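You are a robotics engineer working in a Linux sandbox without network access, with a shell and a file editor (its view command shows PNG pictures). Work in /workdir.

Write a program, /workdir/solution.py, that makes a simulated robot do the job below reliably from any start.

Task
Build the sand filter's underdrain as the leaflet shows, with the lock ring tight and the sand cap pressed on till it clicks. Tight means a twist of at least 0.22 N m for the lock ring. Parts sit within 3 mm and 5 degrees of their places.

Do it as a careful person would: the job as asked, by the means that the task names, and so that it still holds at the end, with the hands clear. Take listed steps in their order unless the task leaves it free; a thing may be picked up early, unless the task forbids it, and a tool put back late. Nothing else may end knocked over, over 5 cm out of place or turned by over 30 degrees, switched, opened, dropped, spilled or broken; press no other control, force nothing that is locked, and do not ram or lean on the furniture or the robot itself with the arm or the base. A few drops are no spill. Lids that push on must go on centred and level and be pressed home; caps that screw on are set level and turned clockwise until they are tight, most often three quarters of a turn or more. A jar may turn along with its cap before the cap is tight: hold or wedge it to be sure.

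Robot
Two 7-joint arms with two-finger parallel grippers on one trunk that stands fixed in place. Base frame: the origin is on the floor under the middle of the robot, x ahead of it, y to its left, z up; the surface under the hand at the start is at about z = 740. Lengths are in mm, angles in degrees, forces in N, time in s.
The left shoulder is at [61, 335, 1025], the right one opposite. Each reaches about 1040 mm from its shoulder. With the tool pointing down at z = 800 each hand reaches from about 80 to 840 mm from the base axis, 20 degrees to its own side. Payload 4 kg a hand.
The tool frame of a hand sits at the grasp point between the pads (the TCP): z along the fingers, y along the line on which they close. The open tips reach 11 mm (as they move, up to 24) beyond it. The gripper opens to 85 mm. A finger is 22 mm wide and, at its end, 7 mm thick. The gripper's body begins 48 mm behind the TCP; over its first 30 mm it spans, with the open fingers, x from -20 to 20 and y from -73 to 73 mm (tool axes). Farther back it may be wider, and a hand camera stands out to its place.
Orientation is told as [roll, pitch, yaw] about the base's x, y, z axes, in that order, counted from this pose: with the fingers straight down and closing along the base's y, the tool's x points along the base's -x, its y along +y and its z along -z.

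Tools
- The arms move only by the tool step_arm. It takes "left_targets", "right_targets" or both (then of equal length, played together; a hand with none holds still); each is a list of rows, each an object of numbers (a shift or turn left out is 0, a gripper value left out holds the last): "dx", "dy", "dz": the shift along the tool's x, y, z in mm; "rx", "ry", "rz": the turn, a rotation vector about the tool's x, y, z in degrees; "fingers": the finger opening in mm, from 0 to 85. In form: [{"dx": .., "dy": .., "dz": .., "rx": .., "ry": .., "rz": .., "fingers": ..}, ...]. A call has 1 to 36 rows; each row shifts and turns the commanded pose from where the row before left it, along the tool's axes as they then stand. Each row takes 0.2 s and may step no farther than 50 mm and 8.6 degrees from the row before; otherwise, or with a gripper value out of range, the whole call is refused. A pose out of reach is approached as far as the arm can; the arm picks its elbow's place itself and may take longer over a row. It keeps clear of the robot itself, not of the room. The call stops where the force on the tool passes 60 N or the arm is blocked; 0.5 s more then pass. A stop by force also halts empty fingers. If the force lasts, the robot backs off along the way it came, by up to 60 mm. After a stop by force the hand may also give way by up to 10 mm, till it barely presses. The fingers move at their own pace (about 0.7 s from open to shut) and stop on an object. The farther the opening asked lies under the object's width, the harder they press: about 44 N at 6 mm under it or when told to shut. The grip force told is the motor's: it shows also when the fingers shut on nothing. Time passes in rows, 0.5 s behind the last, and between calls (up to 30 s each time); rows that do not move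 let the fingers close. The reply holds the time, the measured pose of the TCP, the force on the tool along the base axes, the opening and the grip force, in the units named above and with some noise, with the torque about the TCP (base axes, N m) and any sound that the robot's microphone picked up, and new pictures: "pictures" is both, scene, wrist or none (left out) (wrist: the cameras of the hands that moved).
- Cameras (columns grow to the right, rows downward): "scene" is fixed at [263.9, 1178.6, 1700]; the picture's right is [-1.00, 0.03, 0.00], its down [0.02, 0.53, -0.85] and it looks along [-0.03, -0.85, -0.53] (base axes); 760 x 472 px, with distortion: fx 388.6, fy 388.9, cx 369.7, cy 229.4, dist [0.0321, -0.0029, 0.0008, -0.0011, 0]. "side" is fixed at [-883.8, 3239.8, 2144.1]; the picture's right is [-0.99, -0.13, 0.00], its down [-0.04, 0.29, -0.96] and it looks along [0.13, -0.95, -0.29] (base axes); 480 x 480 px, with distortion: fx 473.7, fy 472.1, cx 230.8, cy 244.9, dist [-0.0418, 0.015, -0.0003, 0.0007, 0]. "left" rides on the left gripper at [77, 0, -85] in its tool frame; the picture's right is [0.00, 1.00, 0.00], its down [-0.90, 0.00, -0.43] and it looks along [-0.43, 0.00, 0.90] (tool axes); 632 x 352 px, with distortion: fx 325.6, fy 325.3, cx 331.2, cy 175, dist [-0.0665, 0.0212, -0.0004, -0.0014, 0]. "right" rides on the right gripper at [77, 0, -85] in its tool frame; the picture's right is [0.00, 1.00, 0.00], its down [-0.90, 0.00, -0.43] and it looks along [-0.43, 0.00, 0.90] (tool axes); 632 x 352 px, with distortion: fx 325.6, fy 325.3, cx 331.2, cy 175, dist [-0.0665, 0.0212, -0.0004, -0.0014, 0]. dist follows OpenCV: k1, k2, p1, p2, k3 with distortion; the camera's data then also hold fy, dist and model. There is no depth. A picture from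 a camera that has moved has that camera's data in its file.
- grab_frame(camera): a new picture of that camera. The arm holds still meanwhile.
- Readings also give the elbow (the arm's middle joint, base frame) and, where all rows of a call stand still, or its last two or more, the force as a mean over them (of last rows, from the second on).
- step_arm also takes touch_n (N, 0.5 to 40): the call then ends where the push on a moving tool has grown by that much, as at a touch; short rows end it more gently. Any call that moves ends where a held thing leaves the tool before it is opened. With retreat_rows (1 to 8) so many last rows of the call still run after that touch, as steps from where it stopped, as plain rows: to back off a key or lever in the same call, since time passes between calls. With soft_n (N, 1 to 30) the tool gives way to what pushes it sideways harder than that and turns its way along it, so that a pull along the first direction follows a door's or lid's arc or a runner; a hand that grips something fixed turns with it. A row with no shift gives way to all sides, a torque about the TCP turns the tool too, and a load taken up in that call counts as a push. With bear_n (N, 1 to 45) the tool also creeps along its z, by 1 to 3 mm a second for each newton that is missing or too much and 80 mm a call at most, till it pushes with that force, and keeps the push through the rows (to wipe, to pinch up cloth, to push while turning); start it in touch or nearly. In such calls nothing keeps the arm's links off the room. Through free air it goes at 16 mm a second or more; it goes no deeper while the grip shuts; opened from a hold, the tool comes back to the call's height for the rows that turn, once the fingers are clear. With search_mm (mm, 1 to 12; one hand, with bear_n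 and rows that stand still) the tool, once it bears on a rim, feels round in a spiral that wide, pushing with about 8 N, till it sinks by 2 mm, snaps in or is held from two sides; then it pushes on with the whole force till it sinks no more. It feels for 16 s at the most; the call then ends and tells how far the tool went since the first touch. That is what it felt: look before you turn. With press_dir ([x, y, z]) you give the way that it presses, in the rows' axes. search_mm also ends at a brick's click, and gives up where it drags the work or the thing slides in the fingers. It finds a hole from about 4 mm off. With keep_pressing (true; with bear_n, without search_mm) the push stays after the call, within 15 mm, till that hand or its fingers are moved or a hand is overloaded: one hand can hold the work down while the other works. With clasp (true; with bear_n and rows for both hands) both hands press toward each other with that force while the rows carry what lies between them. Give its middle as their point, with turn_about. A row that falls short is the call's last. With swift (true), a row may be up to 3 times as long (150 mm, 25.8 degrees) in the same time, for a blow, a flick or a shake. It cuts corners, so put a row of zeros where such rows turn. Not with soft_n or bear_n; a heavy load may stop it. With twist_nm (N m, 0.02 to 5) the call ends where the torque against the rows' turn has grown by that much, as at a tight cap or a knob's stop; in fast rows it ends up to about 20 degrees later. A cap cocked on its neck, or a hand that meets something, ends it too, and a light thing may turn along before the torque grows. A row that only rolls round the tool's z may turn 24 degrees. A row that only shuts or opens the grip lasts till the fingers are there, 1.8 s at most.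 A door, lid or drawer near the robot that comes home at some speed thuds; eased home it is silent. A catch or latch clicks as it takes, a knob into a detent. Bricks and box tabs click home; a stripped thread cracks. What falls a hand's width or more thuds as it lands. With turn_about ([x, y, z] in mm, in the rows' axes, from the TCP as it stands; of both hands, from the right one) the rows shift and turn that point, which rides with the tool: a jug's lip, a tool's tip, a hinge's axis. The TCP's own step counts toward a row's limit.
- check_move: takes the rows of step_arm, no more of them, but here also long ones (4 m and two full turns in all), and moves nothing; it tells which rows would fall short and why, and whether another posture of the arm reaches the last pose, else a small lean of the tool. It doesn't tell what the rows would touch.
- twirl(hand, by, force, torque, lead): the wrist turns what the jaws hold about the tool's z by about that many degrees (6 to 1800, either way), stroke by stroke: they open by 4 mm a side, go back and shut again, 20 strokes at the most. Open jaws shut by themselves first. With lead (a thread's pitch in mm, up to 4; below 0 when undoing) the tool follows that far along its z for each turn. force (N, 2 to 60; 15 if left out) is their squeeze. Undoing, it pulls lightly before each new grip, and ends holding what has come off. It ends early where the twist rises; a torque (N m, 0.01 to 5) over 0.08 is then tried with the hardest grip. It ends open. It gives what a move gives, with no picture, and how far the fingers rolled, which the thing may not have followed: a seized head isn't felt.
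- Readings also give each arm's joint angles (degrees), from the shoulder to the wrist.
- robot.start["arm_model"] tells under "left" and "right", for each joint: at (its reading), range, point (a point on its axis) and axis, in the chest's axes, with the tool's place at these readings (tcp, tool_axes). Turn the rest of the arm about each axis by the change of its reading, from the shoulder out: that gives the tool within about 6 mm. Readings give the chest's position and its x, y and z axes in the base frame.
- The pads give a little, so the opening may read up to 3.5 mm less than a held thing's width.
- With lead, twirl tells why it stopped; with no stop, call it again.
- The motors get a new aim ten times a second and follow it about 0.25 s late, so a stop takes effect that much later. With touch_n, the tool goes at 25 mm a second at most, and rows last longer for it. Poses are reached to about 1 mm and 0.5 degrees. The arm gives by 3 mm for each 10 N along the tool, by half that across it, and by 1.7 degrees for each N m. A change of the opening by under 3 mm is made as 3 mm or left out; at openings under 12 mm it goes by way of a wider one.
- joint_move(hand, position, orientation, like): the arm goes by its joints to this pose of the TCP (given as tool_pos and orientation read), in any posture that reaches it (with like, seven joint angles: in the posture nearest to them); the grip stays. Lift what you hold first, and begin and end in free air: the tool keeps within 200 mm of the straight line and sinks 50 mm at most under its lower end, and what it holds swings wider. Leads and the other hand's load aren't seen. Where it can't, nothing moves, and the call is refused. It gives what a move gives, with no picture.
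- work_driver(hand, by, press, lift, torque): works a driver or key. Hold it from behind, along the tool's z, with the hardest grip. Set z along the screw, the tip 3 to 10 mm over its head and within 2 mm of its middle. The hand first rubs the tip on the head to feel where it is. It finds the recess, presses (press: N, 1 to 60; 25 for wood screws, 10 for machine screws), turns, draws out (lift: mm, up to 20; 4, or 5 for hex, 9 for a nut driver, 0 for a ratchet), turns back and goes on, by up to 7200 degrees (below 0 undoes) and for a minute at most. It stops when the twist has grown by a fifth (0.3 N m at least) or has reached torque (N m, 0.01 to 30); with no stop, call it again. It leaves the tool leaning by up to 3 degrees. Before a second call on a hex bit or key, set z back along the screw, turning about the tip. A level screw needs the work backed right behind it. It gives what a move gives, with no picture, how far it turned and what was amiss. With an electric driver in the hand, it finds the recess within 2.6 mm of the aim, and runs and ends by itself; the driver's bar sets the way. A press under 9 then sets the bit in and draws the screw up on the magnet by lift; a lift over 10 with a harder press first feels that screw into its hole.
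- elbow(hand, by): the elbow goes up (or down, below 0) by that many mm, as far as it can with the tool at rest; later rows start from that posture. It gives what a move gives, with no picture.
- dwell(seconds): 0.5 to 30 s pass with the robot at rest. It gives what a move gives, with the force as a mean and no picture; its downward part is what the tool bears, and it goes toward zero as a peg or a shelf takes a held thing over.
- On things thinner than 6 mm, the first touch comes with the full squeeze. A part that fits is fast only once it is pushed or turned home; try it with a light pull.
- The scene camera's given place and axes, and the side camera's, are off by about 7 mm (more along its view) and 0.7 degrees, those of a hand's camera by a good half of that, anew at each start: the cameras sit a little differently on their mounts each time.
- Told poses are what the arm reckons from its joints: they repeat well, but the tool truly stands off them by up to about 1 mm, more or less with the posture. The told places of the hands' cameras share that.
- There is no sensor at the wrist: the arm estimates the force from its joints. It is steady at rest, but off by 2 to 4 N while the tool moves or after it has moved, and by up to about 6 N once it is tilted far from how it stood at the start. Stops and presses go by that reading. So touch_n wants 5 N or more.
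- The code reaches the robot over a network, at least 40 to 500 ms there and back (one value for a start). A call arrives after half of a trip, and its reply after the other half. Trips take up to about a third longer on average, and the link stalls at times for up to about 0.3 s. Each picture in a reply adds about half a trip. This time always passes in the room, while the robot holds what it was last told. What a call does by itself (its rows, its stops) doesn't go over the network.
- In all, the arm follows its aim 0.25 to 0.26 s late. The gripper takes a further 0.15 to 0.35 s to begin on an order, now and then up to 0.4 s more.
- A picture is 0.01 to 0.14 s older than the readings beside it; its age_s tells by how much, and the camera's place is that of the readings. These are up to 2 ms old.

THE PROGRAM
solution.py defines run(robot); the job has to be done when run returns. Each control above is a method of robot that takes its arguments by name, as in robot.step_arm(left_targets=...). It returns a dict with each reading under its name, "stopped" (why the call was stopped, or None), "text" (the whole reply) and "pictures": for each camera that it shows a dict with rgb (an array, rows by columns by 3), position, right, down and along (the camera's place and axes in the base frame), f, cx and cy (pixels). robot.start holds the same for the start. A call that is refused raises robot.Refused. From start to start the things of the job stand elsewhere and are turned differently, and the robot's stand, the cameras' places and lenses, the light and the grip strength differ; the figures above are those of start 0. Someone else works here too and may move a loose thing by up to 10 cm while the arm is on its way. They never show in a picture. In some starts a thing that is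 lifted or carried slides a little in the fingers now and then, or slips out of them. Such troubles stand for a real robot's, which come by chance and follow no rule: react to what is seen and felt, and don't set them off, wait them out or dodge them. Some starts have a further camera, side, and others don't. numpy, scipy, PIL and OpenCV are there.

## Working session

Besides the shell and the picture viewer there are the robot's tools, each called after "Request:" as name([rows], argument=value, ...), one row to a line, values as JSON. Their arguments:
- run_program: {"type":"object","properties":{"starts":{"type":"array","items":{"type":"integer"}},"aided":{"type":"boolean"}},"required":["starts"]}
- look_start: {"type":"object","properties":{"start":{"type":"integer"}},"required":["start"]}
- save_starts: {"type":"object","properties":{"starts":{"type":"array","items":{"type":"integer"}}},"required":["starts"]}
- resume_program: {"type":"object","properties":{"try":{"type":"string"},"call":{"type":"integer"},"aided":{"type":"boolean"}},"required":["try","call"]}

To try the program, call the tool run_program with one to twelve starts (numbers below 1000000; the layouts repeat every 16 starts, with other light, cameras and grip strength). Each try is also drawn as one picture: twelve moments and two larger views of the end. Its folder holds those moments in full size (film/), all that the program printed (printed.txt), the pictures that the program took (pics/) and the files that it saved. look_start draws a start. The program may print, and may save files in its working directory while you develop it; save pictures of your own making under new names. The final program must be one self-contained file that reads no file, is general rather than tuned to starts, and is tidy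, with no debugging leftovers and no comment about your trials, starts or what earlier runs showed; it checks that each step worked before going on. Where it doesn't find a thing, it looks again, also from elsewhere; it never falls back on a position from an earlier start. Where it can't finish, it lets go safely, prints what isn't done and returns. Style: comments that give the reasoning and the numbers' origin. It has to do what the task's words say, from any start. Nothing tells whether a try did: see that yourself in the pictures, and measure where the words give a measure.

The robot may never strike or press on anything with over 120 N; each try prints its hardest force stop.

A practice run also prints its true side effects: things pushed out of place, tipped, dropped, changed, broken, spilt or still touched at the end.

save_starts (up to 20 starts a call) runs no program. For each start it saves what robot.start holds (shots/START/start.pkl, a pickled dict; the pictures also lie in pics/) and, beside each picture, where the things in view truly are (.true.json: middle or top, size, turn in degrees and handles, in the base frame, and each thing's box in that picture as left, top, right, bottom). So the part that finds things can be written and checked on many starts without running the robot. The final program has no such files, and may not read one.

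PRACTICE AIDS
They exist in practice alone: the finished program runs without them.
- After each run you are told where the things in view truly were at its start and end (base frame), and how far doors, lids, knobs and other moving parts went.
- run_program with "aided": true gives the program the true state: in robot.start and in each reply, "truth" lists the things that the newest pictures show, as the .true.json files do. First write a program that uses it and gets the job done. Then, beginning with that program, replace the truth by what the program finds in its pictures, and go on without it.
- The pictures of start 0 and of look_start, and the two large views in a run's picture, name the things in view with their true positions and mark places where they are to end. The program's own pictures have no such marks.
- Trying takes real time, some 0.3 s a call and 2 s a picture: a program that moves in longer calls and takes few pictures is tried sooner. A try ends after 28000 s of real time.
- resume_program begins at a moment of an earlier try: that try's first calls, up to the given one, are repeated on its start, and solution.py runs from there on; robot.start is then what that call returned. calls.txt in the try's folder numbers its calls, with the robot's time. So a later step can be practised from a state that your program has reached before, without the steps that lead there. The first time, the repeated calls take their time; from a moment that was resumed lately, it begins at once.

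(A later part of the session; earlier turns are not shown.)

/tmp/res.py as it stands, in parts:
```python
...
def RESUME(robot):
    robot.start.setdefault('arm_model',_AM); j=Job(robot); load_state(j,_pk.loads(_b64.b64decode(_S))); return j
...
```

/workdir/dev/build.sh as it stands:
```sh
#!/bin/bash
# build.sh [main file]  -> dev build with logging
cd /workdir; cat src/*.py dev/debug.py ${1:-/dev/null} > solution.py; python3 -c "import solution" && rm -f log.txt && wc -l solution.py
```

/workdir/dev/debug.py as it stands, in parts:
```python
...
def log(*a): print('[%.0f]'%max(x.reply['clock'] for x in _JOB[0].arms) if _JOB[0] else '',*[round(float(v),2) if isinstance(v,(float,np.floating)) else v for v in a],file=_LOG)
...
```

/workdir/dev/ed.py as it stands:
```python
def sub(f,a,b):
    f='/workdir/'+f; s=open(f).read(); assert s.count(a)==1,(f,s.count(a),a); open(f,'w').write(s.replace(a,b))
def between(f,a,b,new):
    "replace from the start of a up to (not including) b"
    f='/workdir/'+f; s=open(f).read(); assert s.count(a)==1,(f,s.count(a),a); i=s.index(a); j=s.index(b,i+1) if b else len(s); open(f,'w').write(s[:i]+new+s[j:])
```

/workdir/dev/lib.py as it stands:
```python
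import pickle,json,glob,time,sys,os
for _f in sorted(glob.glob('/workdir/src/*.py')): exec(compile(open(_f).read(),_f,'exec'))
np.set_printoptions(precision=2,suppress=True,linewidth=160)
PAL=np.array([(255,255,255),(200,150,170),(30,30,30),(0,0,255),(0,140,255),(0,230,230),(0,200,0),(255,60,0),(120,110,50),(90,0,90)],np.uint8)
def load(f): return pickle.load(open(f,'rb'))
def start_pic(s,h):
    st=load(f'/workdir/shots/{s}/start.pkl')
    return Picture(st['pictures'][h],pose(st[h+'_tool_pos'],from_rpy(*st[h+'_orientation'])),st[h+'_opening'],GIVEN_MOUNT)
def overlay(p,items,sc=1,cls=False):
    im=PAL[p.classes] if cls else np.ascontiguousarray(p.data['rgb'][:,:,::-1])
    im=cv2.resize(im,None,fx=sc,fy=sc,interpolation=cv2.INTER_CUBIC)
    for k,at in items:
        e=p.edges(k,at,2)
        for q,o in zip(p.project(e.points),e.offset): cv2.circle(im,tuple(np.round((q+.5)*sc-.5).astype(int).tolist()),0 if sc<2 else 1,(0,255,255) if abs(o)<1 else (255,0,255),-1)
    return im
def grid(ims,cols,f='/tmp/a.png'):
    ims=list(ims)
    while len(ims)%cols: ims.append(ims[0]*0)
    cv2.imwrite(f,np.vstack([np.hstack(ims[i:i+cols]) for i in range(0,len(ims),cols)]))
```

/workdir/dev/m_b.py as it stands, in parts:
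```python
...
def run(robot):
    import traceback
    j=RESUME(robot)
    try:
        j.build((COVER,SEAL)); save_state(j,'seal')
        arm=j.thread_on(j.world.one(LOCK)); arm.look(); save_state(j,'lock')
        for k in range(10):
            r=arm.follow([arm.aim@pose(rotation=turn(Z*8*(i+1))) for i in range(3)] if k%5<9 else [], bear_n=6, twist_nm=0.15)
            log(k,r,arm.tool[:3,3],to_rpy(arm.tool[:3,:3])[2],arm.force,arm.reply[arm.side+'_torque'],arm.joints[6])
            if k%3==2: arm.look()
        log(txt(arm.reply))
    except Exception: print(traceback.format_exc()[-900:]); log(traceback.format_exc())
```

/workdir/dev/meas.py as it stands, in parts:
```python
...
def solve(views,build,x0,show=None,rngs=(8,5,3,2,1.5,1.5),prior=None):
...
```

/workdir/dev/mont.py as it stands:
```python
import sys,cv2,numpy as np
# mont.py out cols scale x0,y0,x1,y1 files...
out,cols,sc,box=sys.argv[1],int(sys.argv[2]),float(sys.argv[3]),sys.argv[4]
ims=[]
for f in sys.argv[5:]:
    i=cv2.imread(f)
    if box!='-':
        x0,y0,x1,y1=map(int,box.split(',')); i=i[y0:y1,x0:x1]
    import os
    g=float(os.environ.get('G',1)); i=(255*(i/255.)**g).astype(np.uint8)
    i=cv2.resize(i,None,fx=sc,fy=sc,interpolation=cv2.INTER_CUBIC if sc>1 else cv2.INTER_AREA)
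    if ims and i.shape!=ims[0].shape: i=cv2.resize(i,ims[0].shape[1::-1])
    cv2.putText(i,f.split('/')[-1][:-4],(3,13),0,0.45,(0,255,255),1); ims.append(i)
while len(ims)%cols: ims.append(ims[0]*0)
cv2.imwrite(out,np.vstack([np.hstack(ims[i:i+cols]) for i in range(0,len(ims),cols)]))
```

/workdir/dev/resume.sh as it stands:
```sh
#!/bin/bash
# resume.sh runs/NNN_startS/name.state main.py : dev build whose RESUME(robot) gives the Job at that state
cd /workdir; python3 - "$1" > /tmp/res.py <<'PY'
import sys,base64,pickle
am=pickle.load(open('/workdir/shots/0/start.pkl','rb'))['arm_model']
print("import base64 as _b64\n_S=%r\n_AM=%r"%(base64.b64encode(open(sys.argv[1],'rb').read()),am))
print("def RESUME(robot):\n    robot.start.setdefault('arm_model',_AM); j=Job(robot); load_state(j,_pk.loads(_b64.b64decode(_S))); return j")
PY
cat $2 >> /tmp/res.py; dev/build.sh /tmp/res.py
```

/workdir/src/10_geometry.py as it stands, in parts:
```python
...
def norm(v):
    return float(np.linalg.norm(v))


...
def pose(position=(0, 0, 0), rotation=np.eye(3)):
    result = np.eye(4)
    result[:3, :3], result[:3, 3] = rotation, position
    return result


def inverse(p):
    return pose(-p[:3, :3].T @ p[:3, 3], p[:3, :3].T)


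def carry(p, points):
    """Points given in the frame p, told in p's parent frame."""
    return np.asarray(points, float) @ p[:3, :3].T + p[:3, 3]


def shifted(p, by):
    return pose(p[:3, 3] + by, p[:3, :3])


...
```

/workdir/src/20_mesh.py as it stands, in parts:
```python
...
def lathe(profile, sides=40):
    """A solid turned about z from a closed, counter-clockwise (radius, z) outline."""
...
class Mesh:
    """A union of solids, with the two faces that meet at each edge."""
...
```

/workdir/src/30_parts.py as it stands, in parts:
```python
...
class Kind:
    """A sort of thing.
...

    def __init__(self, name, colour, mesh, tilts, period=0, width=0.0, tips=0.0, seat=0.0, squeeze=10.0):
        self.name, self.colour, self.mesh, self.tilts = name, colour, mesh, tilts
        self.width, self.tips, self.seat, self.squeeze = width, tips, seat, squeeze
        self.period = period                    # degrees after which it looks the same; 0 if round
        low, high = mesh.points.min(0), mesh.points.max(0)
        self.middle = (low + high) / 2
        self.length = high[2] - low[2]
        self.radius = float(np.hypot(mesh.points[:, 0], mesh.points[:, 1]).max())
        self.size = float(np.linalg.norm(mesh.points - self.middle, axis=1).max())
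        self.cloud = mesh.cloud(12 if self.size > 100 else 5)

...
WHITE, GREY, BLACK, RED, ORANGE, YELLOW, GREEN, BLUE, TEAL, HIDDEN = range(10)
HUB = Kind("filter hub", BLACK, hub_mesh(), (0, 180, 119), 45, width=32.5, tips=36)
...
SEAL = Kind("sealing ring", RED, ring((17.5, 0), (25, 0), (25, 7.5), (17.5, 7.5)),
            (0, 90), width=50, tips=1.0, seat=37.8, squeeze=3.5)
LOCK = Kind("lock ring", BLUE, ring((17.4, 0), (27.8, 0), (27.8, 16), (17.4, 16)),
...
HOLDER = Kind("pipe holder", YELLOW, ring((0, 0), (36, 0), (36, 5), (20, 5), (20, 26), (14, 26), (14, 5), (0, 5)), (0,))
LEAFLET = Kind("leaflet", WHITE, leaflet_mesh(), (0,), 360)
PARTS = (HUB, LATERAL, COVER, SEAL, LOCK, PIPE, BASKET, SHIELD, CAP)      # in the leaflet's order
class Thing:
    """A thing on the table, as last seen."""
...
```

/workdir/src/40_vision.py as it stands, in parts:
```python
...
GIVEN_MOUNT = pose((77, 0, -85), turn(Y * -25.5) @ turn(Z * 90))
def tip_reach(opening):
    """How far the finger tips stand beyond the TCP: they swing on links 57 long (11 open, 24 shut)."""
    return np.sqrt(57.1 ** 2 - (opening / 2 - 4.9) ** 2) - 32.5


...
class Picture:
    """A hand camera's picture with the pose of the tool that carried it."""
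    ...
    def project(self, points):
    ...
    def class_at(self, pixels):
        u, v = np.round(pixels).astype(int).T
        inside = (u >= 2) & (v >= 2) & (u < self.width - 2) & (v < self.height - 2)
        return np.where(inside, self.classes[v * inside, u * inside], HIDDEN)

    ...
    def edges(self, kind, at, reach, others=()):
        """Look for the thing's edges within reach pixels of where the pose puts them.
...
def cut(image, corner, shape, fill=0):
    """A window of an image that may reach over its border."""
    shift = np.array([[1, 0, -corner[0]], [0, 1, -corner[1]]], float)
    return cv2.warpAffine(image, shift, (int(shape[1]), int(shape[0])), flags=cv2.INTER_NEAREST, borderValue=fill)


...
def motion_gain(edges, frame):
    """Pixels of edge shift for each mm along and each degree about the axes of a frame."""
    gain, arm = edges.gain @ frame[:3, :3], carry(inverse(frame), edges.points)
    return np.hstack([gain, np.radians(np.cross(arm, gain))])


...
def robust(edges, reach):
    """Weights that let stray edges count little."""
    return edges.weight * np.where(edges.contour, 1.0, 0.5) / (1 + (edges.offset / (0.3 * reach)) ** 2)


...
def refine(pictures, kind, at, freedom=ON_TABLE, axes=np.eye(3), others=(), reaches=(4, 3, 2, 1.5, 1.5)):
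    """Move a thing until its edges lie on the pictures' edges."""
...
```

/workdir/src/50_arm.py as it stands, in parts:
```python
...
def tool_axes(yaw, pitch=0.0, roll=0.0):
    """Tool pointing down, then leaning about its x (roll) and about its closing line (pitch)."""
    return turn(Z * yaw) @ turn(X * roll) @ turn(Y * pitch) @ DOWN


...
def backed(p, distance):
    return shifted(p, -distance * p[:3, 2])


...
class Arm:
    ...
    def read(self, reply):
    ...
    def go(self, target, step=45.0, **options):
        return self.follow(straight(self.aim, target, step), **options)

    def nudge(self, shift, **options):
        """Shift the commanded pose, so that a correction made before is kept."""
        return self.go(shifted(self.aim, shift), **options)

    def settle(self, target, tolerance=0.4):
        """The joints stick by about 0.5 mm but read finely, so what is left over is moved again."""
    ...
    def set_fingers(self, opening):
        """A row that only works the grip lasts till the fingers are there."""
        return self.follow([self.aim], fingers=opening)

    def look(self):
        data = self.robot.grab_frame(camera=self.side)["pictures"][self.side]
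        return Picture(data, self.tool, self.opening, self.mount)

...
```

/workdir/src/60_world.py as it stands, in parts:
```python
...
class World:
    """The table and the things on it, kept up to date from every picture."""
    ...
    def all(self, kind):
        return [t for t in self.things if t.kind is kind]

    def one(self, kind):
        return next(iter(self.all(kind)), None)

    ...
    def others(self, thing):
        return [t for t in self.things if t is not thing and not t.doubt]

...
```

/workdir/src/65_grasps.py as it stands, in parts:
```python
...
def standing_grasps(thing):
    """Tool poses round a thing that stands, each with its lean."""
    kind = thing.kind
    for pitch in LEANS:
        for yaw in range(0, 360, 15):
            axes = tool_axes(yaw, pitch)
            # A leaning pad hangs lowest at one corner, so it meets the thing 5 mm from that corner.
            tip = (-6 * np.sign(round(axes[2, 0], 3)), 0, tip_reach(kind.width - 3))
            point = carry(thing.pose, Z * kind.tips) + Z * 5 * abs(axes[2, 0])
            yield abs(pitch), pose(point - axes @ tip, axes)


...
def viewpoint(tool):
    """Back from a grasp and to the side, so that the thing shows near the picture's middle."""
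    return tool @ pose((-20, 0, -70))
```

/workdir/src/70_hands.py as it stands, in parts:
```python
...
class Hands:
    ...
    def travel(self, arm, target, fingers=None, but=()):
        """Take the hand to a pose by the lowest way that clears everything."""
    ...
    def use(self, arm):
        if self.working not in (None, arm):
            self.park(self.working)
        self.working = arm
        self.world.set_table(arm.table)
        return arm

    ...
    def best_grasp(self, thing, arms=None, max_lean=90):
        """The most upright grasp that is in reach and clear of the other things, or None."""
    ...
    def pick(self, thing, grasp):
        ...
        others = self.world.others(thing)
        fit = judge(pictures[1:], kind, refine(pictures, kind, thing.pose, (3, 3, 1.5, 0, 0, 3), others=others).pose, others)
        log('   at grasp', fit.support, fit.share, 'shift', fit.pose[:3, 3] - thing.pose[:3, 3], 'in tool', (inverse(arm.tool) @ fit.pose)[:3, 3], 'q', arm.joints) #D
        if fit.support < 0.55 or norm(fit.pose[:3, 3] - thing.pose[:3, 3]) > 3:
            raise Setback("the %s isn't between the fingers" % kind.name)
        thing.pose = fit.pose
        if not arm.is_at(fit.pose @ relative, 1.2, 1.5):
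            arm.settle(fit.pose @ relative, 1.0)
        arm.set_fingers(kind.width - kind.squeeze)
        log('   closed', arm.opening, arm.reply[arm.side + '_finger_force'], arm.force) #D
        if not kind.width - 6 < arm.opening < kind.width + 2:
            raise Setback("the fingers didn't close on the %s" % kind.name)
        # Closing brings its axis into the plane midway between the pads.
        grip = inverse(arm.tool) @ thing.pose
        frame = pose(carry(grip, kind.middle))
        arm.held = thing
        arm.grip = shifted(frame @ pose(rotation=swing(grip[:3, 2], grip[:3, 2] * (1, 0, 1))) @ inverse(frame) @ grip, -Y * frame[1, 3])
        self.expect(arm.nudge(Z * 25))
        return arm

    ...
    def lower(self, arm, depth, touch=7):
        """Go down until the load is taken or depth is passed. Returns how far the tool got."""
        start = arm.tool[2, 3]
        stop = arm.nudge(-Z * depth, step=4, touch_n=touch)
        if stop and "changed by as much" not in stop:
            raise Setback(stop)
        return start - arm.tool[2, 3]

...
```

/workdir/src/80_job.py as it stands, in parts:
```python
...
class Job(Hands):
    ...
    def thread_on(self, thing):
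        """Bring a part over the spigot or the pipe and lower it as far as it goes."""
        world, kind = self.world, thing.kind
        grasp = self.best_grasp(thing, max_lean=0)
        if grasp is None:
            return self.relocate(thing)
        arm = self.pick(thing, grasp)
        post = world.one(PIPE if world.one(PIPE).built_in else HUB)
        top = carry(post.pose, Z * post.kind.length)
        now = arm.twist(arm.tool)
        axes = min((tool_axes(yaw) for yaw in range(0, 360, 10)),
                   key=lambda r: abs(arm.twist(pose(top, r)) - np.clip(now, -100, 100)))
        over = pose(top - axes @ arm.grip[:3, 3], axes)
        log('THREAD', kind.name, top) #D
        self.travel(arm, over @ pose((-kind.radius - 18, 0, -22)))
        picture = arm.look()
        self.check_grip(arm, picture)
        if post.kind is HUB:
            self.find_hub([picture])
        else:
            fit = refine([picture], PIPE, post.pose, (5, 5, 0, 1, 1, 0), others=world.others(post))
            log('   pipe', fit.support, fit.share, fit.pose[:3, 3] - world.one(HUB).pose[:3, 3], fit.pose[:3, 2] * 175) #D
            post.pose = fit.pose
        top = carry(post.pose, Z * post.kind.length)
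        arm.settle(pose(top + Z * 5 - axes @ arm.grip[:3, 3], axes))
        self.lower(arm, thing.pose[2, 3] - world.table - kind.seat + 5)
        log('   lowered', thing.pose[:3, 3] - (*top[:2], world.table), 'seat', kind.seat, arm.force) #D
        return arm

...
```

View /tmp/a.png

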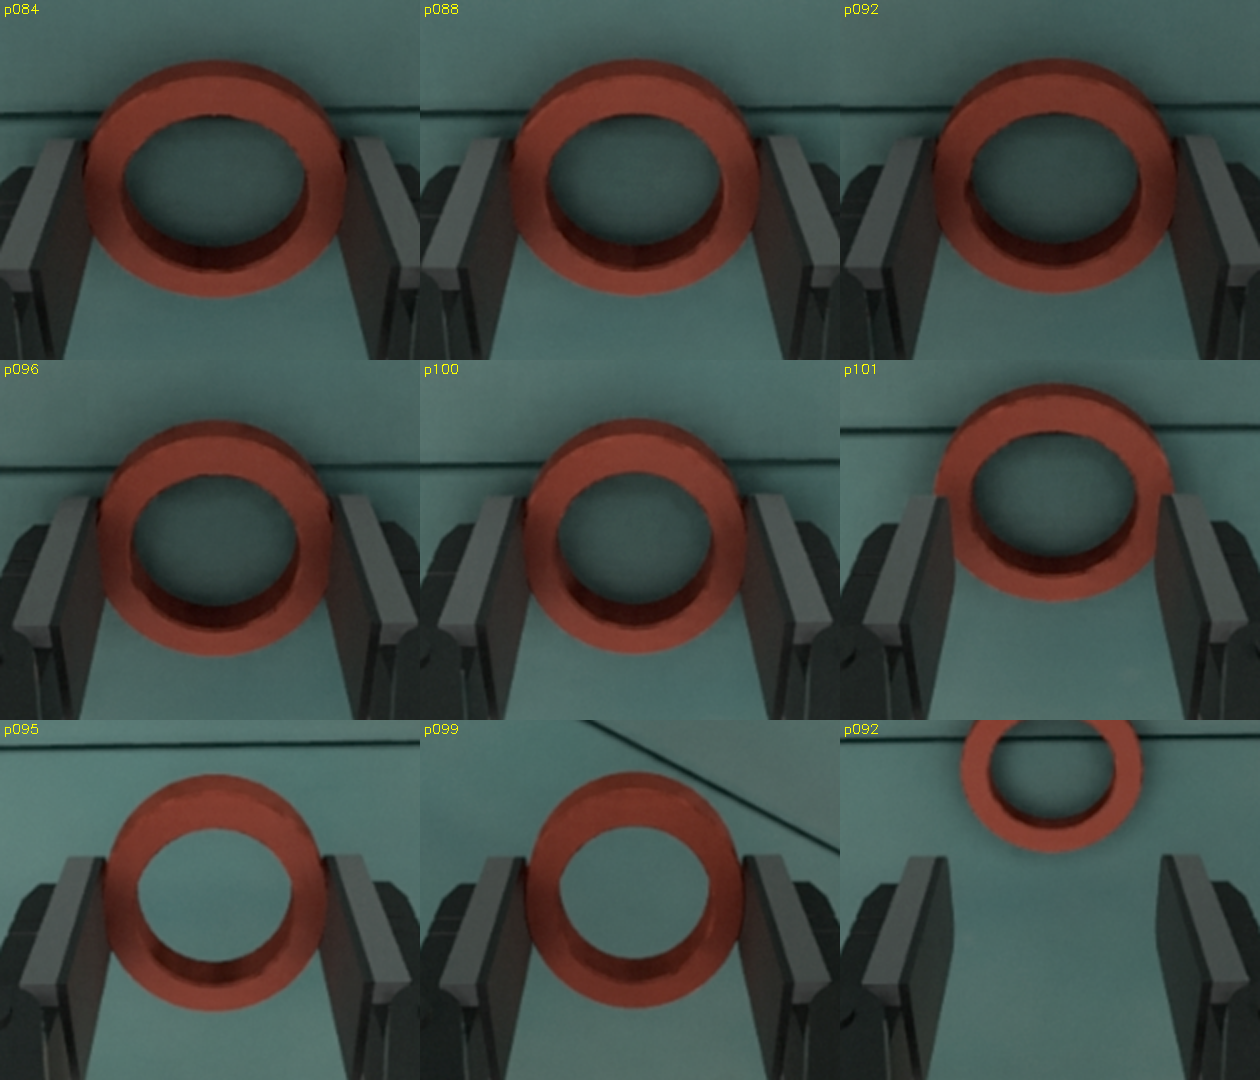

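```bash
cd /workdir && sed -n '1,3p;14,18p' runs/011_start3/calls.txt; cat > dev/m_c.py <<'EOF'
def txt(r): return ' | '.join(l for l in r['text'].split('\n') if not l.startswith(('chest','clock','left_j','left_el','right_j','right_el')))
def run(robot):
    import traceback
    j=RESUME(robot)
    try:
        t=j.world.one(SEAL); arm=j.use(j.right)
        for o,dz in ((0,3.5),(8,3.5),(0,2)):
            def tl(): return pose(t.pose[:3,3]+Z*(dz+24.4),tool_axes(180))@pose((0,19.3,0))
            j.travel(arm,viewpoint(tl()),fingers=24); j.look(arm)
            tool=tl(); tool[2,3]=740+dz+24.4
            arm.go(backed(tool,30)); arm.settle(tool); arm.look(); arm.set_fingers(o); log('o',o,arm.opening,arm.reply['right_finger_force'],arm.force,arm.tool[:3,3]); arm.look()
            arm.nudge(Z*25); arm.nudge(Y*80); arm.nudge(Y*-80); log(arm.opening,arm.reply['right_finger_force']); arm.look(); arm.go(shifted(tool,Z*0.5)); arm.set_fingers(24); arm.nudge(Z*30)
        g=j.best_grasp(t,[arm],max_lean=0); rel=inverse(t.pose)@g.tool
        for o in (30,0):
            j.travel(arm,viewpoint(t.pose@rel),fingers=62); j.look(arm)
            tool=t.pose@rel; tool[2,3]=740+23.5
            arm.go(backed(tool,30)); arm.settle(tool); arm.look(); arm.set_fingers(o); log('o',o,arm.opening,arm.reply['right_finger_force'],arm.force,arm.tool[:3,3]); arm.look()
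            arm.nudge(Z*15); arm.nudge(Y*40); arm.nudge(Y*-40); log(arm.opening,arm.reply['right_finger_force']); arm.look(); arm.go(shifted(tool,Z*0.5)); arm.set_fingers(62); arm.nudge(Z*30)
    except Exception: print(traceback.format_exc()[-500:]); log(traceback.format_exc())
EOF
dev/resume.sh runs/011_start3/cover.state dev/m_c.py
```

```text
1 7.9 s step_arm
2 10.5 s step_arm
3 12.5 s step_arm
14 34.7 s step_arm
15 37.5 s step_arm
16 37.8 s grab_frame
17 40.1 s step_arm
18 40.4 s grab_frame
1594 solution.py
```

Request:
resume_program(try="011_start3", call=250)

```text
start 3: the program ran to its end; ended at 566 s after 85 calls; force stops 0; side effects: none; picture: runs/012_start3/film.png
truly, at the start (base frame, mm): filter hub middle [606.0, 113.0, 772.0], turned -104.0 degrees; slotted lateral middle [336.0, 166.0, 754.0], turned -167.0 degrees; slotted lateral middle [756.0, 300.0, 754.0], turned 149.0 degrees; slotted lateral middle [397.0, 282.0, 754.0], turned -63.0 degrees; slotted lateral middle [356.0, 8.0, 754.0], turned -96.0 degrees; slotted lateral middle [301.0, 296.0, 754.0], turned -49.0 degrees; slotted lateral middle [606.0, 426.0, 754.0], turned -6.0 degrees; slotted lateral middle [450.0, 81.0, 754.0], turned 129.0 degrees; slotted lateral middle [529.0, 315.0, 754.0], turned -46.0 degrees; hub cover middle [487.0, -104.0, 747.0], turned -168.0 degrees; standpipe middle [487.0, -455.0, 827.0], turned 102.0 degrees; diffuser basket middle [601.0, -262.0, 756.0], turned 101.0 degrees; diffuser shield middle [306.0, -123.0, 746.0], turned 94.0 degrees; lock ring middle [594.0, -118.0, 748.0], turned -97.0 degrees; sand cap middle [463.0, -200.0, 751.0], turned -58.0 degrees; leaflet middle [808.0, 0.0, 873.0], turned -85.0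 degrees
truly, at the end (base frame, mm): filter hub middle [521.0, 88.0, 772.0], turned -97.0 degrees; slotted lateral middle [437.0, 99.0, 754.0], turned 173.0 degrees; slotted lateral middle [469.0, 154.0, 754.0], turned 128.0 degrees; slotted lateral middle [512.0, 5.0, 754.0], turned -96.0 degrees; slotted lateral middle [574.0, 23.0, 754.0], turned -51.0 degrees; slotted lateral middle [605.0, 77.0, 754.0], turned -8.0 degrees; slotted lateral middle [588.0, 140.0, 754.0], turned 38.0 degrees; slotted lateral middle [531.0, 172.0, 754.0], turned 84.0 degrees; slotted lateral middle [455.0, 37.0, 754.0], turned -142.0 degrees; hub cover middle [521.0, 89.0, 771.0], turned -154.0 degrees; sealing ring middle [380.0, -354.0, 744.0], turned 45.0 degrees; standpipe middle [520.0, -541.0, 756.0], turned 34.0 degrees; diffuser basket middle [601.0, -262.0, 756.0], turned 101.0 degrees; diffuser shield middle [306.0, -123.0, 746.0], turned 94.0 degrees; lock ring middle [594.0, -118.0, 748.0], turned -97.0 degrees; pipe holder middle [580.0, -385.0, 753.0], turned -90.0 degrees
```

```bash
cd /workdir && grep -v 'settle' runs/012_start3/log.txt | cut -c1-200 | tail -42; G=0.8 python3 dev/mont.py /tmp/a.png 6 1 225,140,435,320 $(ls runs/012_start3/p0*.png | awk 'NR%4!=1')
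```

```text
[484]   pic 82 right [ 357.7 -381.7  840.2]
[490]   pic 83 right [ 380.1 -379.8  767.8]
[492] o 0 10.1 24.9 [-0.5  0.6  1. ] [ 380.5 -379.4  768.3]
[492]   pic 84 right [ 380.5 -379.4  768.3]
[496] 10.1 24.4
[496]   pic 85 right [ 381.  -380.   792.8]
[501]   pic 86 right [ 360.2 -379.3  838.3]
[505]   pic 87 right [ 379.9 -378.8  767.6]
[507] o 8 10.3 13.6 [0.1 0.6 0. ] [ 380.  -378.5  767.9]
[507]   pic 88 right [ 380.  -378.5  767.9]
[510]    follow right {} [ 379.9 -368.9  792. ] F [ 0.1 -0.6  2.2] open 7.2 stopped in row 1 (right hand): the held thing left the tool; the commanded pose is now the measured one
[511] 7.2 0.1
[511]   pic 89 right [ 379.8 -449.2  792. ]
[517]   pic 90 right [ 359.2 -378.7  835.9]
[523]   pic 91 right [ 380.8 -372.   766.8]
[525] o 0 10.3 24.7 [-0.8  0.7  0.7] [ 380.7 -372.   766.7]
[525]   pic 92 right [ 380.7 -372.   766.7]
[529] 10.3 24.5
[529]   pic 93 right [ 380.2 -372.8  791.1]
[534]   pic 94 right [ 360.3 -354.2  833.3]
[540]   pic 95 right [ 379.5 -353.3  763.8]
[542] o 30 32.4 4.5 [1.1 0.1 3.6] [ 379.6 -353.2  764.4]
[542]   pic 96 right [ 379.6 -353.2  764.4]
[545] 32.4 4.0
[545]   pic 97 right [ 379.6 -353.7  778.7]
[551]   pic 98 right [ 360.1 -353.5  832.5]
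[556]   pic 99 right [ 380.  -353.8  762.9]
[559] o 0 24.7 25.2 [-0.9  0.   4.2] [ 380.4 -353.4  763.9]
[559]   pic 100 right [ 380.4 -353.4  763.9]
[562] 24.5 24.6
[562]   pic 101 right [ 380.5 -353.7  778. ]
```

View /tmp/a.png

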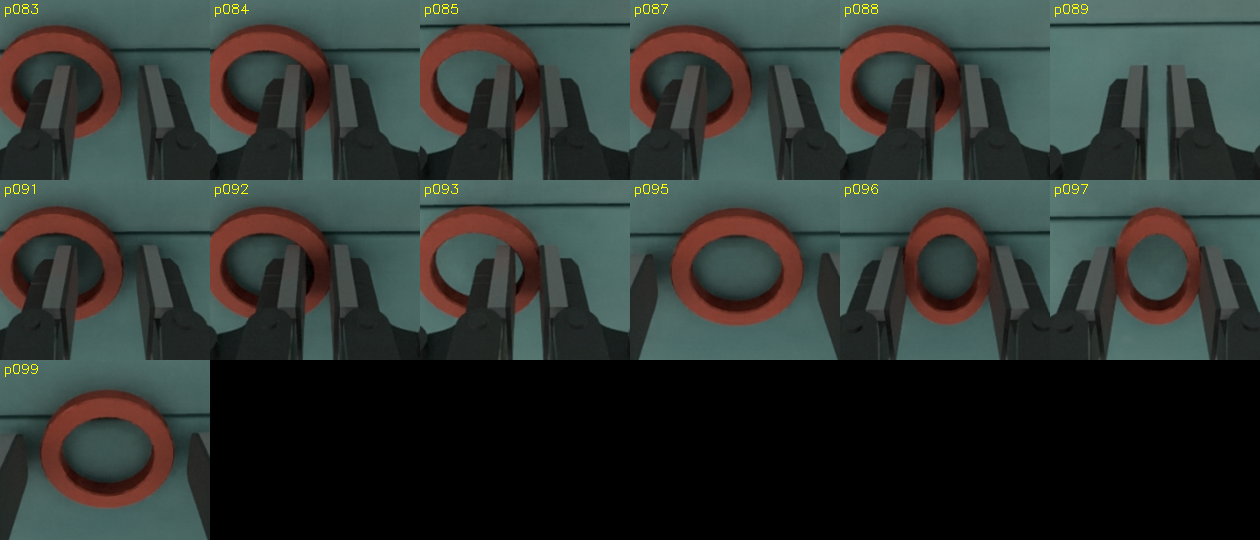

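```bash
cd /workdir
python3 - <<'EOF'
import sys; sys.path.insert(0,'/workdir/dev')
from ed import *
sub('src/30_parts.py','width=0.0, tips=0.0, seat=0.0, squeeze=10.0):','width=0.0, tips=0.0, seat=0.0, aside=0.0):')
sub('src/30_parts.py','self.width, self.tips, self.seat, self.squeeze = width, tips, seat, squeeze','self.width, self.tips, self.seat, self.aside = width, tips, seat, aside')
sub('src/30_parts.py','(0, 90), width=50, tips=1.0, seat=37.8, squeeze=3.5)','(0, 90), width=11, tips=1.5, seat=37.8, aside=19.5)')
sub('src/65_grasps.py','''tip = (-6 * np.sign(round(axes[2, 0], 3)), 0, tip_reach(kind.width - 3))
''','''tip = (-6 * np.sign(round(axes[2, 0], 3)) * (not kind.aside), kind.aside, tip_reach(kind.width - 3))
''')
sub('src/65_grasps.py','Z * 5 * abs(axes[2, 0])','Z * (11 - abs(tip[0])) * abs(axes[2, 0])')
sub('src/70_hands.py','arm.set_fingers(kind.width - kind.squeeze)','arm.set_fingers(kind.width - 11)')
sub('src/70_hands.py','@ grip, -Y * frame[1, 3])','@ grip, Y * (kind.aside - frame[1, 3]))')
sub('src/80_job.py','''        self.lower(arm, thing.pose[2, 3] - world.table - kind.seat + 5)''','''        self.lower(arm, thing.pose[2, 3] - world.table - (60 if kind is SEAL else kind.seat - 5))''')
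EOF
sed -i 's/j.build((COVER,SEAL))/j.build((SEAL,))/' dev/m_b.py; dev/resume.sh runs/011_start3/cover.state dev/m_b.py
```

```text
1588 solution.py
```

Request:
resume_program(try="011_start3", call=250)

```text
start 3: the program ran to its end; ended at 518 s after 24 calls; force stops 0; side effects: drain ring is still touched; picture: runs/013_start3/film.png
truly, at the start (base frame, mm): filter hub middle [606.0, 113.0, 772.0], turned -104.0 degrees; slotted lateral middle [336.0, 166.0, 754.0], turned -167.0 degrees; slotted lateral middle [756.0, 300.0, 754.0], turned 149.0 degrees; slotted lateral middle [397.0, 282.0, 754.0], turned -63.0 degrees; slotted lateral middle [356.0, 8.0, 754.0], turned -96.0 degrees; slotted lateral middle [301.0, 296.0, 754.0], turned -49.0 degrees; slotted lateral middle [606.0, 426.0, 754.0], turned -6.0 degrees; slotted lateral middle [450.0, 81.0, 754.0], turned 129.0 degrees; slotted lateral middle [529.0, 315.0, 754.0], turned -46.0 degrees; hub cover middle [487.0, -104.0, 747.0], turned -168.0 degrees; standpipe middle [487.0, -455.0, 827.0], turned 102.0 degrees; diffuser basket middle [601.0, -262.0, 756.0], turned 101.0 degrees; diffuser shield middle [306.0, -123.0, 746.0], turned 94.0 degrees; lock ring middle [594.0, -118.0, 748.0], turned -97.0 degrees; sand cap middle [463.0, -200.0, 751.0], turned -58.0 degrees; leaflet middle [808.0, 0.0, 873.0], turned -85.0 degrees
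truly, at the end (base frame, mm): filter hub middle [521.0, 88.0, 772.0], turned -97.0 degrees; slotted lateral middle [437.0, 99.0, 754.0], turned 173.0 degrees; slotted lateral middle [469.0, 154.0, 754.0], turned 128.0 degrees; slotted lateral middle [512.0, 5.0, 754.0], turned -96.0 degrees; slotted lateral middle [574.0, 23.0, 754.0], turned -51.0 degrees; slotted lateral middle [605.0, 77.0, 754.0], turned -8.0 degrees; slotted lateral middle [588.0, 140.0, 754.0], turned 38.0 degrees; slotted lateral middle [531.0, 172.0, 754.0], turned 84.0 degrees; slotted lateral middle [455.0, 37.0, 754.0], turned -142.0 degrees; hub cover middle [521.0, 89.0, 771.0], turned -153.0 degrees; sealing ring middle [521.0, 90.0, 799.0], turned 84.0 degrees; standpipe middle [487.0, -455.0, 827.0], turned 102.0 degrees; diffuser basket middle [601.0, -262.0, 756.0], turned 101.0 degrees; diffuser shield middle [306.0, -123.0, 746.0], turned 94.0 degrees; lock ring middle [486.0, 60.0, 836.0], turned -72.0 degrees; leaflet middle [808.0, 0.0, 873.0], turned -85.0 degrees
Traceback (most recent call last):
  File "solution.py", line 1582, in run
    arm=j.thread_on(j.world.one(LOCK)); arm.look(); save_state(j,'lock')
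  File "solution.py", line 1471, in thread_on
    self.find_hub([picture])
    ~~~~~~~~~~~~~^^^^^^^^^^^
  File "solution.py", line 1397, in find_hub
    raise Setback("the hub isn't where it was")
<run_path>.Setback: the hub isn't where it was
```

```bash
cd /workdir && grep -v 'settle' runs/013_start3/log.txt | cut -c1-700 | tail -52; G=0.8 python3 dev/mont.py /tmp/a.png 3 0.8 60,0,600,352 $(ls runs/013_start3/p0*.png | tail -n +3)
```

```text
[478] PICK sealing ring [ 378.84 -361.99  744.18] right cost 6.03 rpy [  0.  -0. 180.] twist -1.29
[484]   pic 82 right [ 358.1 -342.1  838. ]
[488]   pic 83 right [ 379.6 -340.3  767.1]
[488]    at grasp 0.85 0.77 shift [-0.26 -0.08 -1.2 ] in tool [ 0.11 19.3  27.9 ] q [-6.8, 33.3, -6.4, 130.0, 12.2, 17.3, -10.1]
[491]    closed 10.1 24.9 [ 1.3 -0.2  1.2]
[492] THREAD sealing ring [521.15  88.23 804.59]
[496]   pic 84 right [477.   75.  854.4]
[496]    grip [ 0.16 19.5  26.1 ] support 0.67 free 0.92 0.58 [-0.74 -0.31  0.71] [-0.02 -1.48  0.  ] 10.1
[496]    hub 0.56 0.34 [521.09  88.85 740.59] moved [-0.3   0.43  0.  ] -2.44
[499]    lowered [ 0.19  0.04 60.92] seat 37.8 [0.1 1.1 2.3]
[502]   pic 85 right [494.1  90.  898.2]
[502] STATE seal calls 15
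[502] PICK lock ring [ 592.34 -118.28  748.43] right cost 0.14 rpy [   0.   -0. -165.] twist 7.2
[505]   pic 86 right [ 573.3 -123.5  834.2]
[511]   pic 87 right [ 593.5 -117.6  764.1]
[511]    at grasp 0.81 1.0 shift [-0.43  0.02 -1.77] in tool [-0.45 -0.02 25.44] q [15.5, 53.8, -11.8, 77.4, 12.8, 50.1, -15.7]
[514]    closed 55.2 24.1 [ 0.4 -1.3  2.8]
[515] THREAD lock ring [520.83  88.67 804.59]
[518]   pic 88 right [486.1  59.8 850.9]
[518]    grip [-0.32  0.   23.54] support 0.81 free 0.96 0.8 [-0.24 -0.38  0.05] [-0.03 -1.44  0.  ] 55.2
[518]    hub 0.49 0.31 [521.23  88.57 740.59] moved [ 0.14 -0.28  0.  ] -0.72
[518] Traceback (most recent call last):
  File "solution.py", line 1582, in run
    arm=j.thread_on(j.world.one(LOCK)); arm.look(); save_state(j,'lock')
  File "solution.py", line 1471, in thread_on
    self.find_hub([picture])
    ~~~~~~~~~~~~~^^^^^^^^^^^
  File "solution.py", line 1397, in find_hub
    raise Setback("the hub isn't where it was")
<run_path>.Setback: the hub isn't where it was
```

View /tmp/a.png

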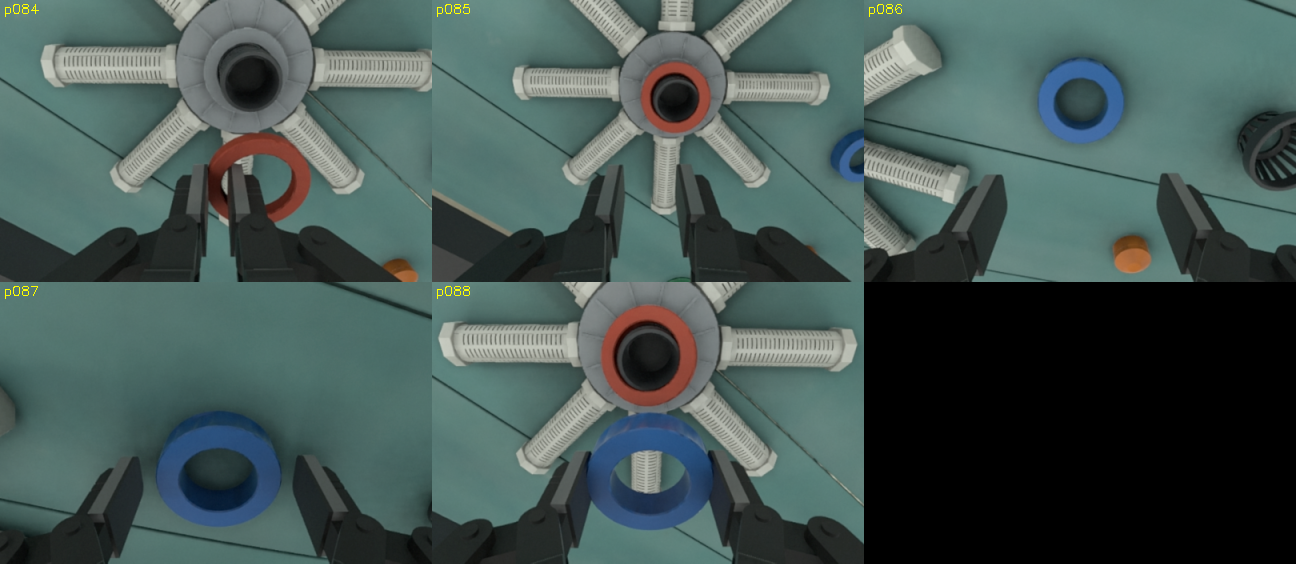

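```bash
cd /workdir && cat >> dev/lib.py <<'EOF'
def log(*a): pass
KINDS={k.name:k for k in PARTS+(HOLDER,LEAFLET)}
def rpic(run,n,mount=None):
    "picture n of a run, and the World as it stood before it"
    f='/workdir/runs/%s/p%03d'%(run,n); d=load(f+'.pkl'); data=dict(d['data'],rgb=cv2.imread(f+'.png')[:,:,::-1].copy())
    p=Picture(data,d['tool'],d['opening'],mount if mount is not None else GIVEN_MOUNT if d['mount'] is None else d['mount']); p.side=d['side']; p.n=n; p.opening=d['opening']; p.mount=d['mount']
    w=World(); w.table,w.border=d['table'],d['border']; w.held=None
    for n_,at,b,dd,h in d['things']:
        t=Thing(KINDS[n_],at); t.built_in,t.doubt=b,dd; w.things.append(t)
        if h: w.held=t
    return p,w
def zoom(p,kind,at,sc=5,others=(),g=0.7,pad=8,centre=None,half=None,dots=True):
    px=p.project(carry(at,kind.mesh.points)); lo=px.min(0)-pad; hi=px.max(0)+pad
    if half: c=p.project(carry(at,[kind.middle if centre is None else centre]))[0]; lo,hi=c-half,c+half
    lo=np.floor(lo).astype(int); sz=(np.array([2*half]*2) if half else np.ceil(hi).astype(int)-lo)
    im=np.ascontiguousarray(p.data['rgb'][:,:,::-1]); im=cut(im,lo,sz[::-1]); im=(255*(im/255.)**g).astype(np.uint8)
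    im=cv2.resize(im,None,fx=sc,fy=sc,interpolation=cv2.INTER_CUBIC)
    e=p.edges(kind,at,2,others)
    if dots:
        for q,o,w_,c in zip(p.project(e.points),e.offset,e.weight,e.contour): cv2.circle(im,tuple(np.round((q-lo+.5)*sc-.5).astype(int).tolist()),1,((0,255,255) if c else (0,255,0)) if abs(o)<1 and w_>.3 else (255,0,255),-1)
    return im
EOF
export OMP_NUM_THREADS=1; cat > /tmp/t.py <<'EOF'
exec(open('/workdir/dev/lib.py').read())
ims=[]
for run,n in (('011_start3',80),('013_start3',84),('013_start3',88)):
    p,w=rpic(run,n); h=w.one(HUB); f=refine([p],HUB,h.pose,others=w.others(h))
    for d in (0,1): ims.append(zoom(p,HUB,f.pose,4,w.others(h),0.55,centre=Z*60,half=55,dots=d))
grid(ims[::2]+ims[1::2],3)
EOF
python3 /tmp/t.py
```

```text
(no output)
```

View /tmp/a.png

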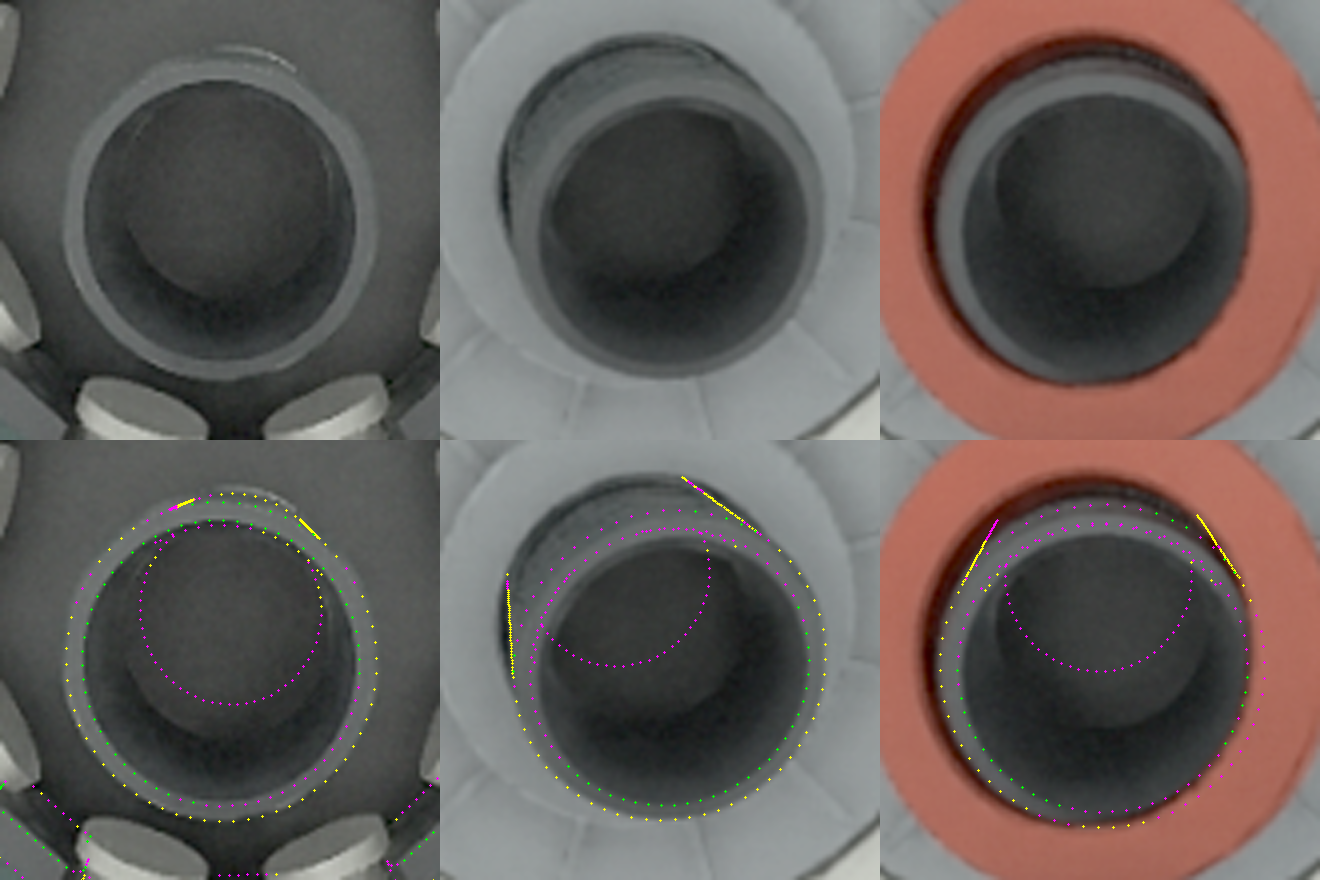

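```bash
cd /workdir && cat > dev/prof.py <<'EOF'
exec(open('/workdir/dev/lib.py').read())
def fit_profile(name,profile,views,free,sides=48,iters=8,posefree=(3,3,0,0,0,0),extra=(),verbose=True,ties=()):
    """views: (picture, pose, others). profile vertices free: list of (index, 0|1). ties: list of lists of (index,coord) moving together"""
    prof=np.array(profile,float); poses=[v[1] for v in views]; groups=[[f] for f in free]+[list(t) for t in ties]; n=len(groups); tot=np.zeros(n)
    for it in range(iters):
        kind=Kind(name,0,Mesh(lathe([tuple(q) for q in prof],sides),*extra),(0,)); reach=[3,3,2,2][it] if it<4 else 1.5
        H=np.eye(n)/1.5**2; g=-tot/1.5**2; sup=[]
        for k,(p,_,oth) in enumerate(views):
            f=refine([p],kind,poses[k],posefree,others=oth,reaches=(reach,)*2); poses[k]=f.pose; sup.append(f.support)
            e=p.edges(kind,f.pose,reach,oth)
            if len(e.points)<20: continue
            loc=carry(inverse(f.pose),e.points); rz=np.column_stack([np.hypot(loc[:,0],loc[:,1]),loc[:,2]])
            a,b=prof,np.roll(prof,-1,0); t=np.clip(np.sum((rz[:,None]-a)*(b-a),2)/np.maximum(np.sum((b-a)**2,1),1e-9),0,1)
            d=np.linalg.norm(rz[:,None]-a-t[...,None]*(b-a),axis=2); s=d.argmin(1); i=np.arange(len(s)); t=t[i,s]; on=d[i,s]<0.3
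            W=np.zeros((len(s),len(prof))); W[i,s]+=1-t; W[i,(s+1)%len(prof)]+=t; W*=on[:,None]
            gl=e.gain@f.pose[:3,:3]; G=[np.sum(gl[:,:2]*loc[:,:2],1)/np.maximum(rz[:,0],1e-6),gl[:,2]]
            J=np.column_stack([sum(W[:,j]*G[c] for j,c in gr) for gr in groups]); fr=np.array(posefree,float)
            P=motion_gain(e,pose(carry(f.pose,kind.middle)))*fr; w=robust(e,reach)*0.2
            A=np.linalg.inv(P.T@(P*w[:,None])+np.eye(6)); B=J.T@(P*w[:,None])
            H+=J.T@(J*w[:,None])-B@A@B.T; g+=J.T@(w*e.offset)-B@A@(P.T@(w*e.offset))
        st=np.linalg.solve(H,g); tot+=st
        for gr,v in zip(groups,st):
            for j,c in gr: prof[j,c]+=v
        if verbose and it in(0,iters-1): print(it,'support',np.mean(sup).round(3),[tuple(q) for q in prof.round(2).tolist()])
    if verbose: print('   sd',dict(zip([str(g[0]) for g in groups],np.sqrt(np.diag(np.linalg.inv(H))).round(2).tolist())))
    return kind,poses
def pics(run): return sorted(int(os.path.basename(f)[1:4]) for f in glob.glob('/workdir/runs/%s/p*.pkl'%run))
EOF
export OMP_NUM_THREADS=1; cat > /tmp/t.py <<'EOF'
exec(open('/workdir/dev/prof.py').read())
views=[]
for run,ns in (('011_start3',(80,81)),('013_start3',(84,)),('010_start3',(80,81,84)),('009_start3',(27,28,29,30,31,32,81,82)),('009_start0',(28,29,30,31,32))):
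  for n in ns:
    p,w=rpic(run,n); h=w.one(HUB)
    if not (p.class_at(p.project(carry(h.pose,[Z*64])))!=HIDDEN).all(): continue
    f=refine([p],HUB,h.pose,others=w.others(h)); print(run,n,f.support,f.share,norm(p.eye-h.middle))
    if norm(p.eye-h.middle)<230: views.append((p,f.pose,w.others(h)))
prof=[(0,20),(16.3,20),(16.3,61),(15.5,62),(15.5,64),(13.7,64),(12.4,35),(0,35)]
k,ps=fit_profile('sp',prof,views,[(5,0),(6,0)],ties=[[(1,0),(2,0)],[(3,0),(4,0)],[(6,1),(7,1)],[(2,1),(3,1)]])
ims=[zoom(v[0],k,a,4,v[2],0.55,centre=Z*60,half=50) for v,a in zip(views,ps)]
grid(ims[:12],4)
EOF
python3 /tmp/t.py
```

```text
011_start3 80 0.6126126917397103 0.5959302325581395 172.72194330940252
011_start3 81 0.5938513822333757 0.37918871252204583 189.13627962840863
013_start3 84 0.5604332037139357 0.3377777777777778 168.55516591293107
010_start3 80 0.5662978342517956 0.5953420669577875 171.9181749931925
010_start3 81 0.5761913186890163 0.39565943238731216 188.63549978008913
010_start3 84 0.39957586065068973 0.3274336283185841 160.98826766822674
009_start3 28 0.7968651217965924 1.0 196.80556238372222
009_start3 29 0.6956707182384673 0.84 141.9613043591031
009_start3 30 0.7200338940483582 0.7487603305785124 142.74926199699038
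009_start3 31 0.7001731485194191 0.7487603305785124 143.32351907727733
009_start3 32 0.7844133220735143 1.0 197.35780785297922
009_start3 81 0.6030723366585804 0.5997067448680352 168.20046190782435
009_start3 82 0.5709284189585093 0.37755102040816324 186.91275309576352
009_start0 28 0.7476266973158893 1.0 192.4720713603595
009_start0 29 0.6664117755311908 0.8529886914378029 140.8512260437906
009_start0 30 0.7042529350888412 0.7313915857605178 140.24623241639713
009_start0 31 0.6904003852236588 0.7313915857605178 140.27122799070108
009_start0 32 0.8082705105052275 1.0 190.4906004395455
0 support 0.672 [(0.0, 20.0), (16.42, 20.0), (16.42, 61.45), (15.77, 62.45), (15.77, 64.0), (13.93, 64.0), (12.68, 34.0), (0.0, 34.0)]
7 support 0.732 [(0.0, 20.0), (16.48, 20.0), (16.48, 61.81), (15.94, 62.81), (15.94, 64.0), (14.07, 64.0), (12.68, 34.5), (0.0, 34.5)]
   sd {'(5, 0)': 0.05, '(6, 0)': 0.26, '(1, 0)': 0.06, '(3, 0)': 0.05, '(6, 1)': 0.99, '(2, 1)': 0.62}
```

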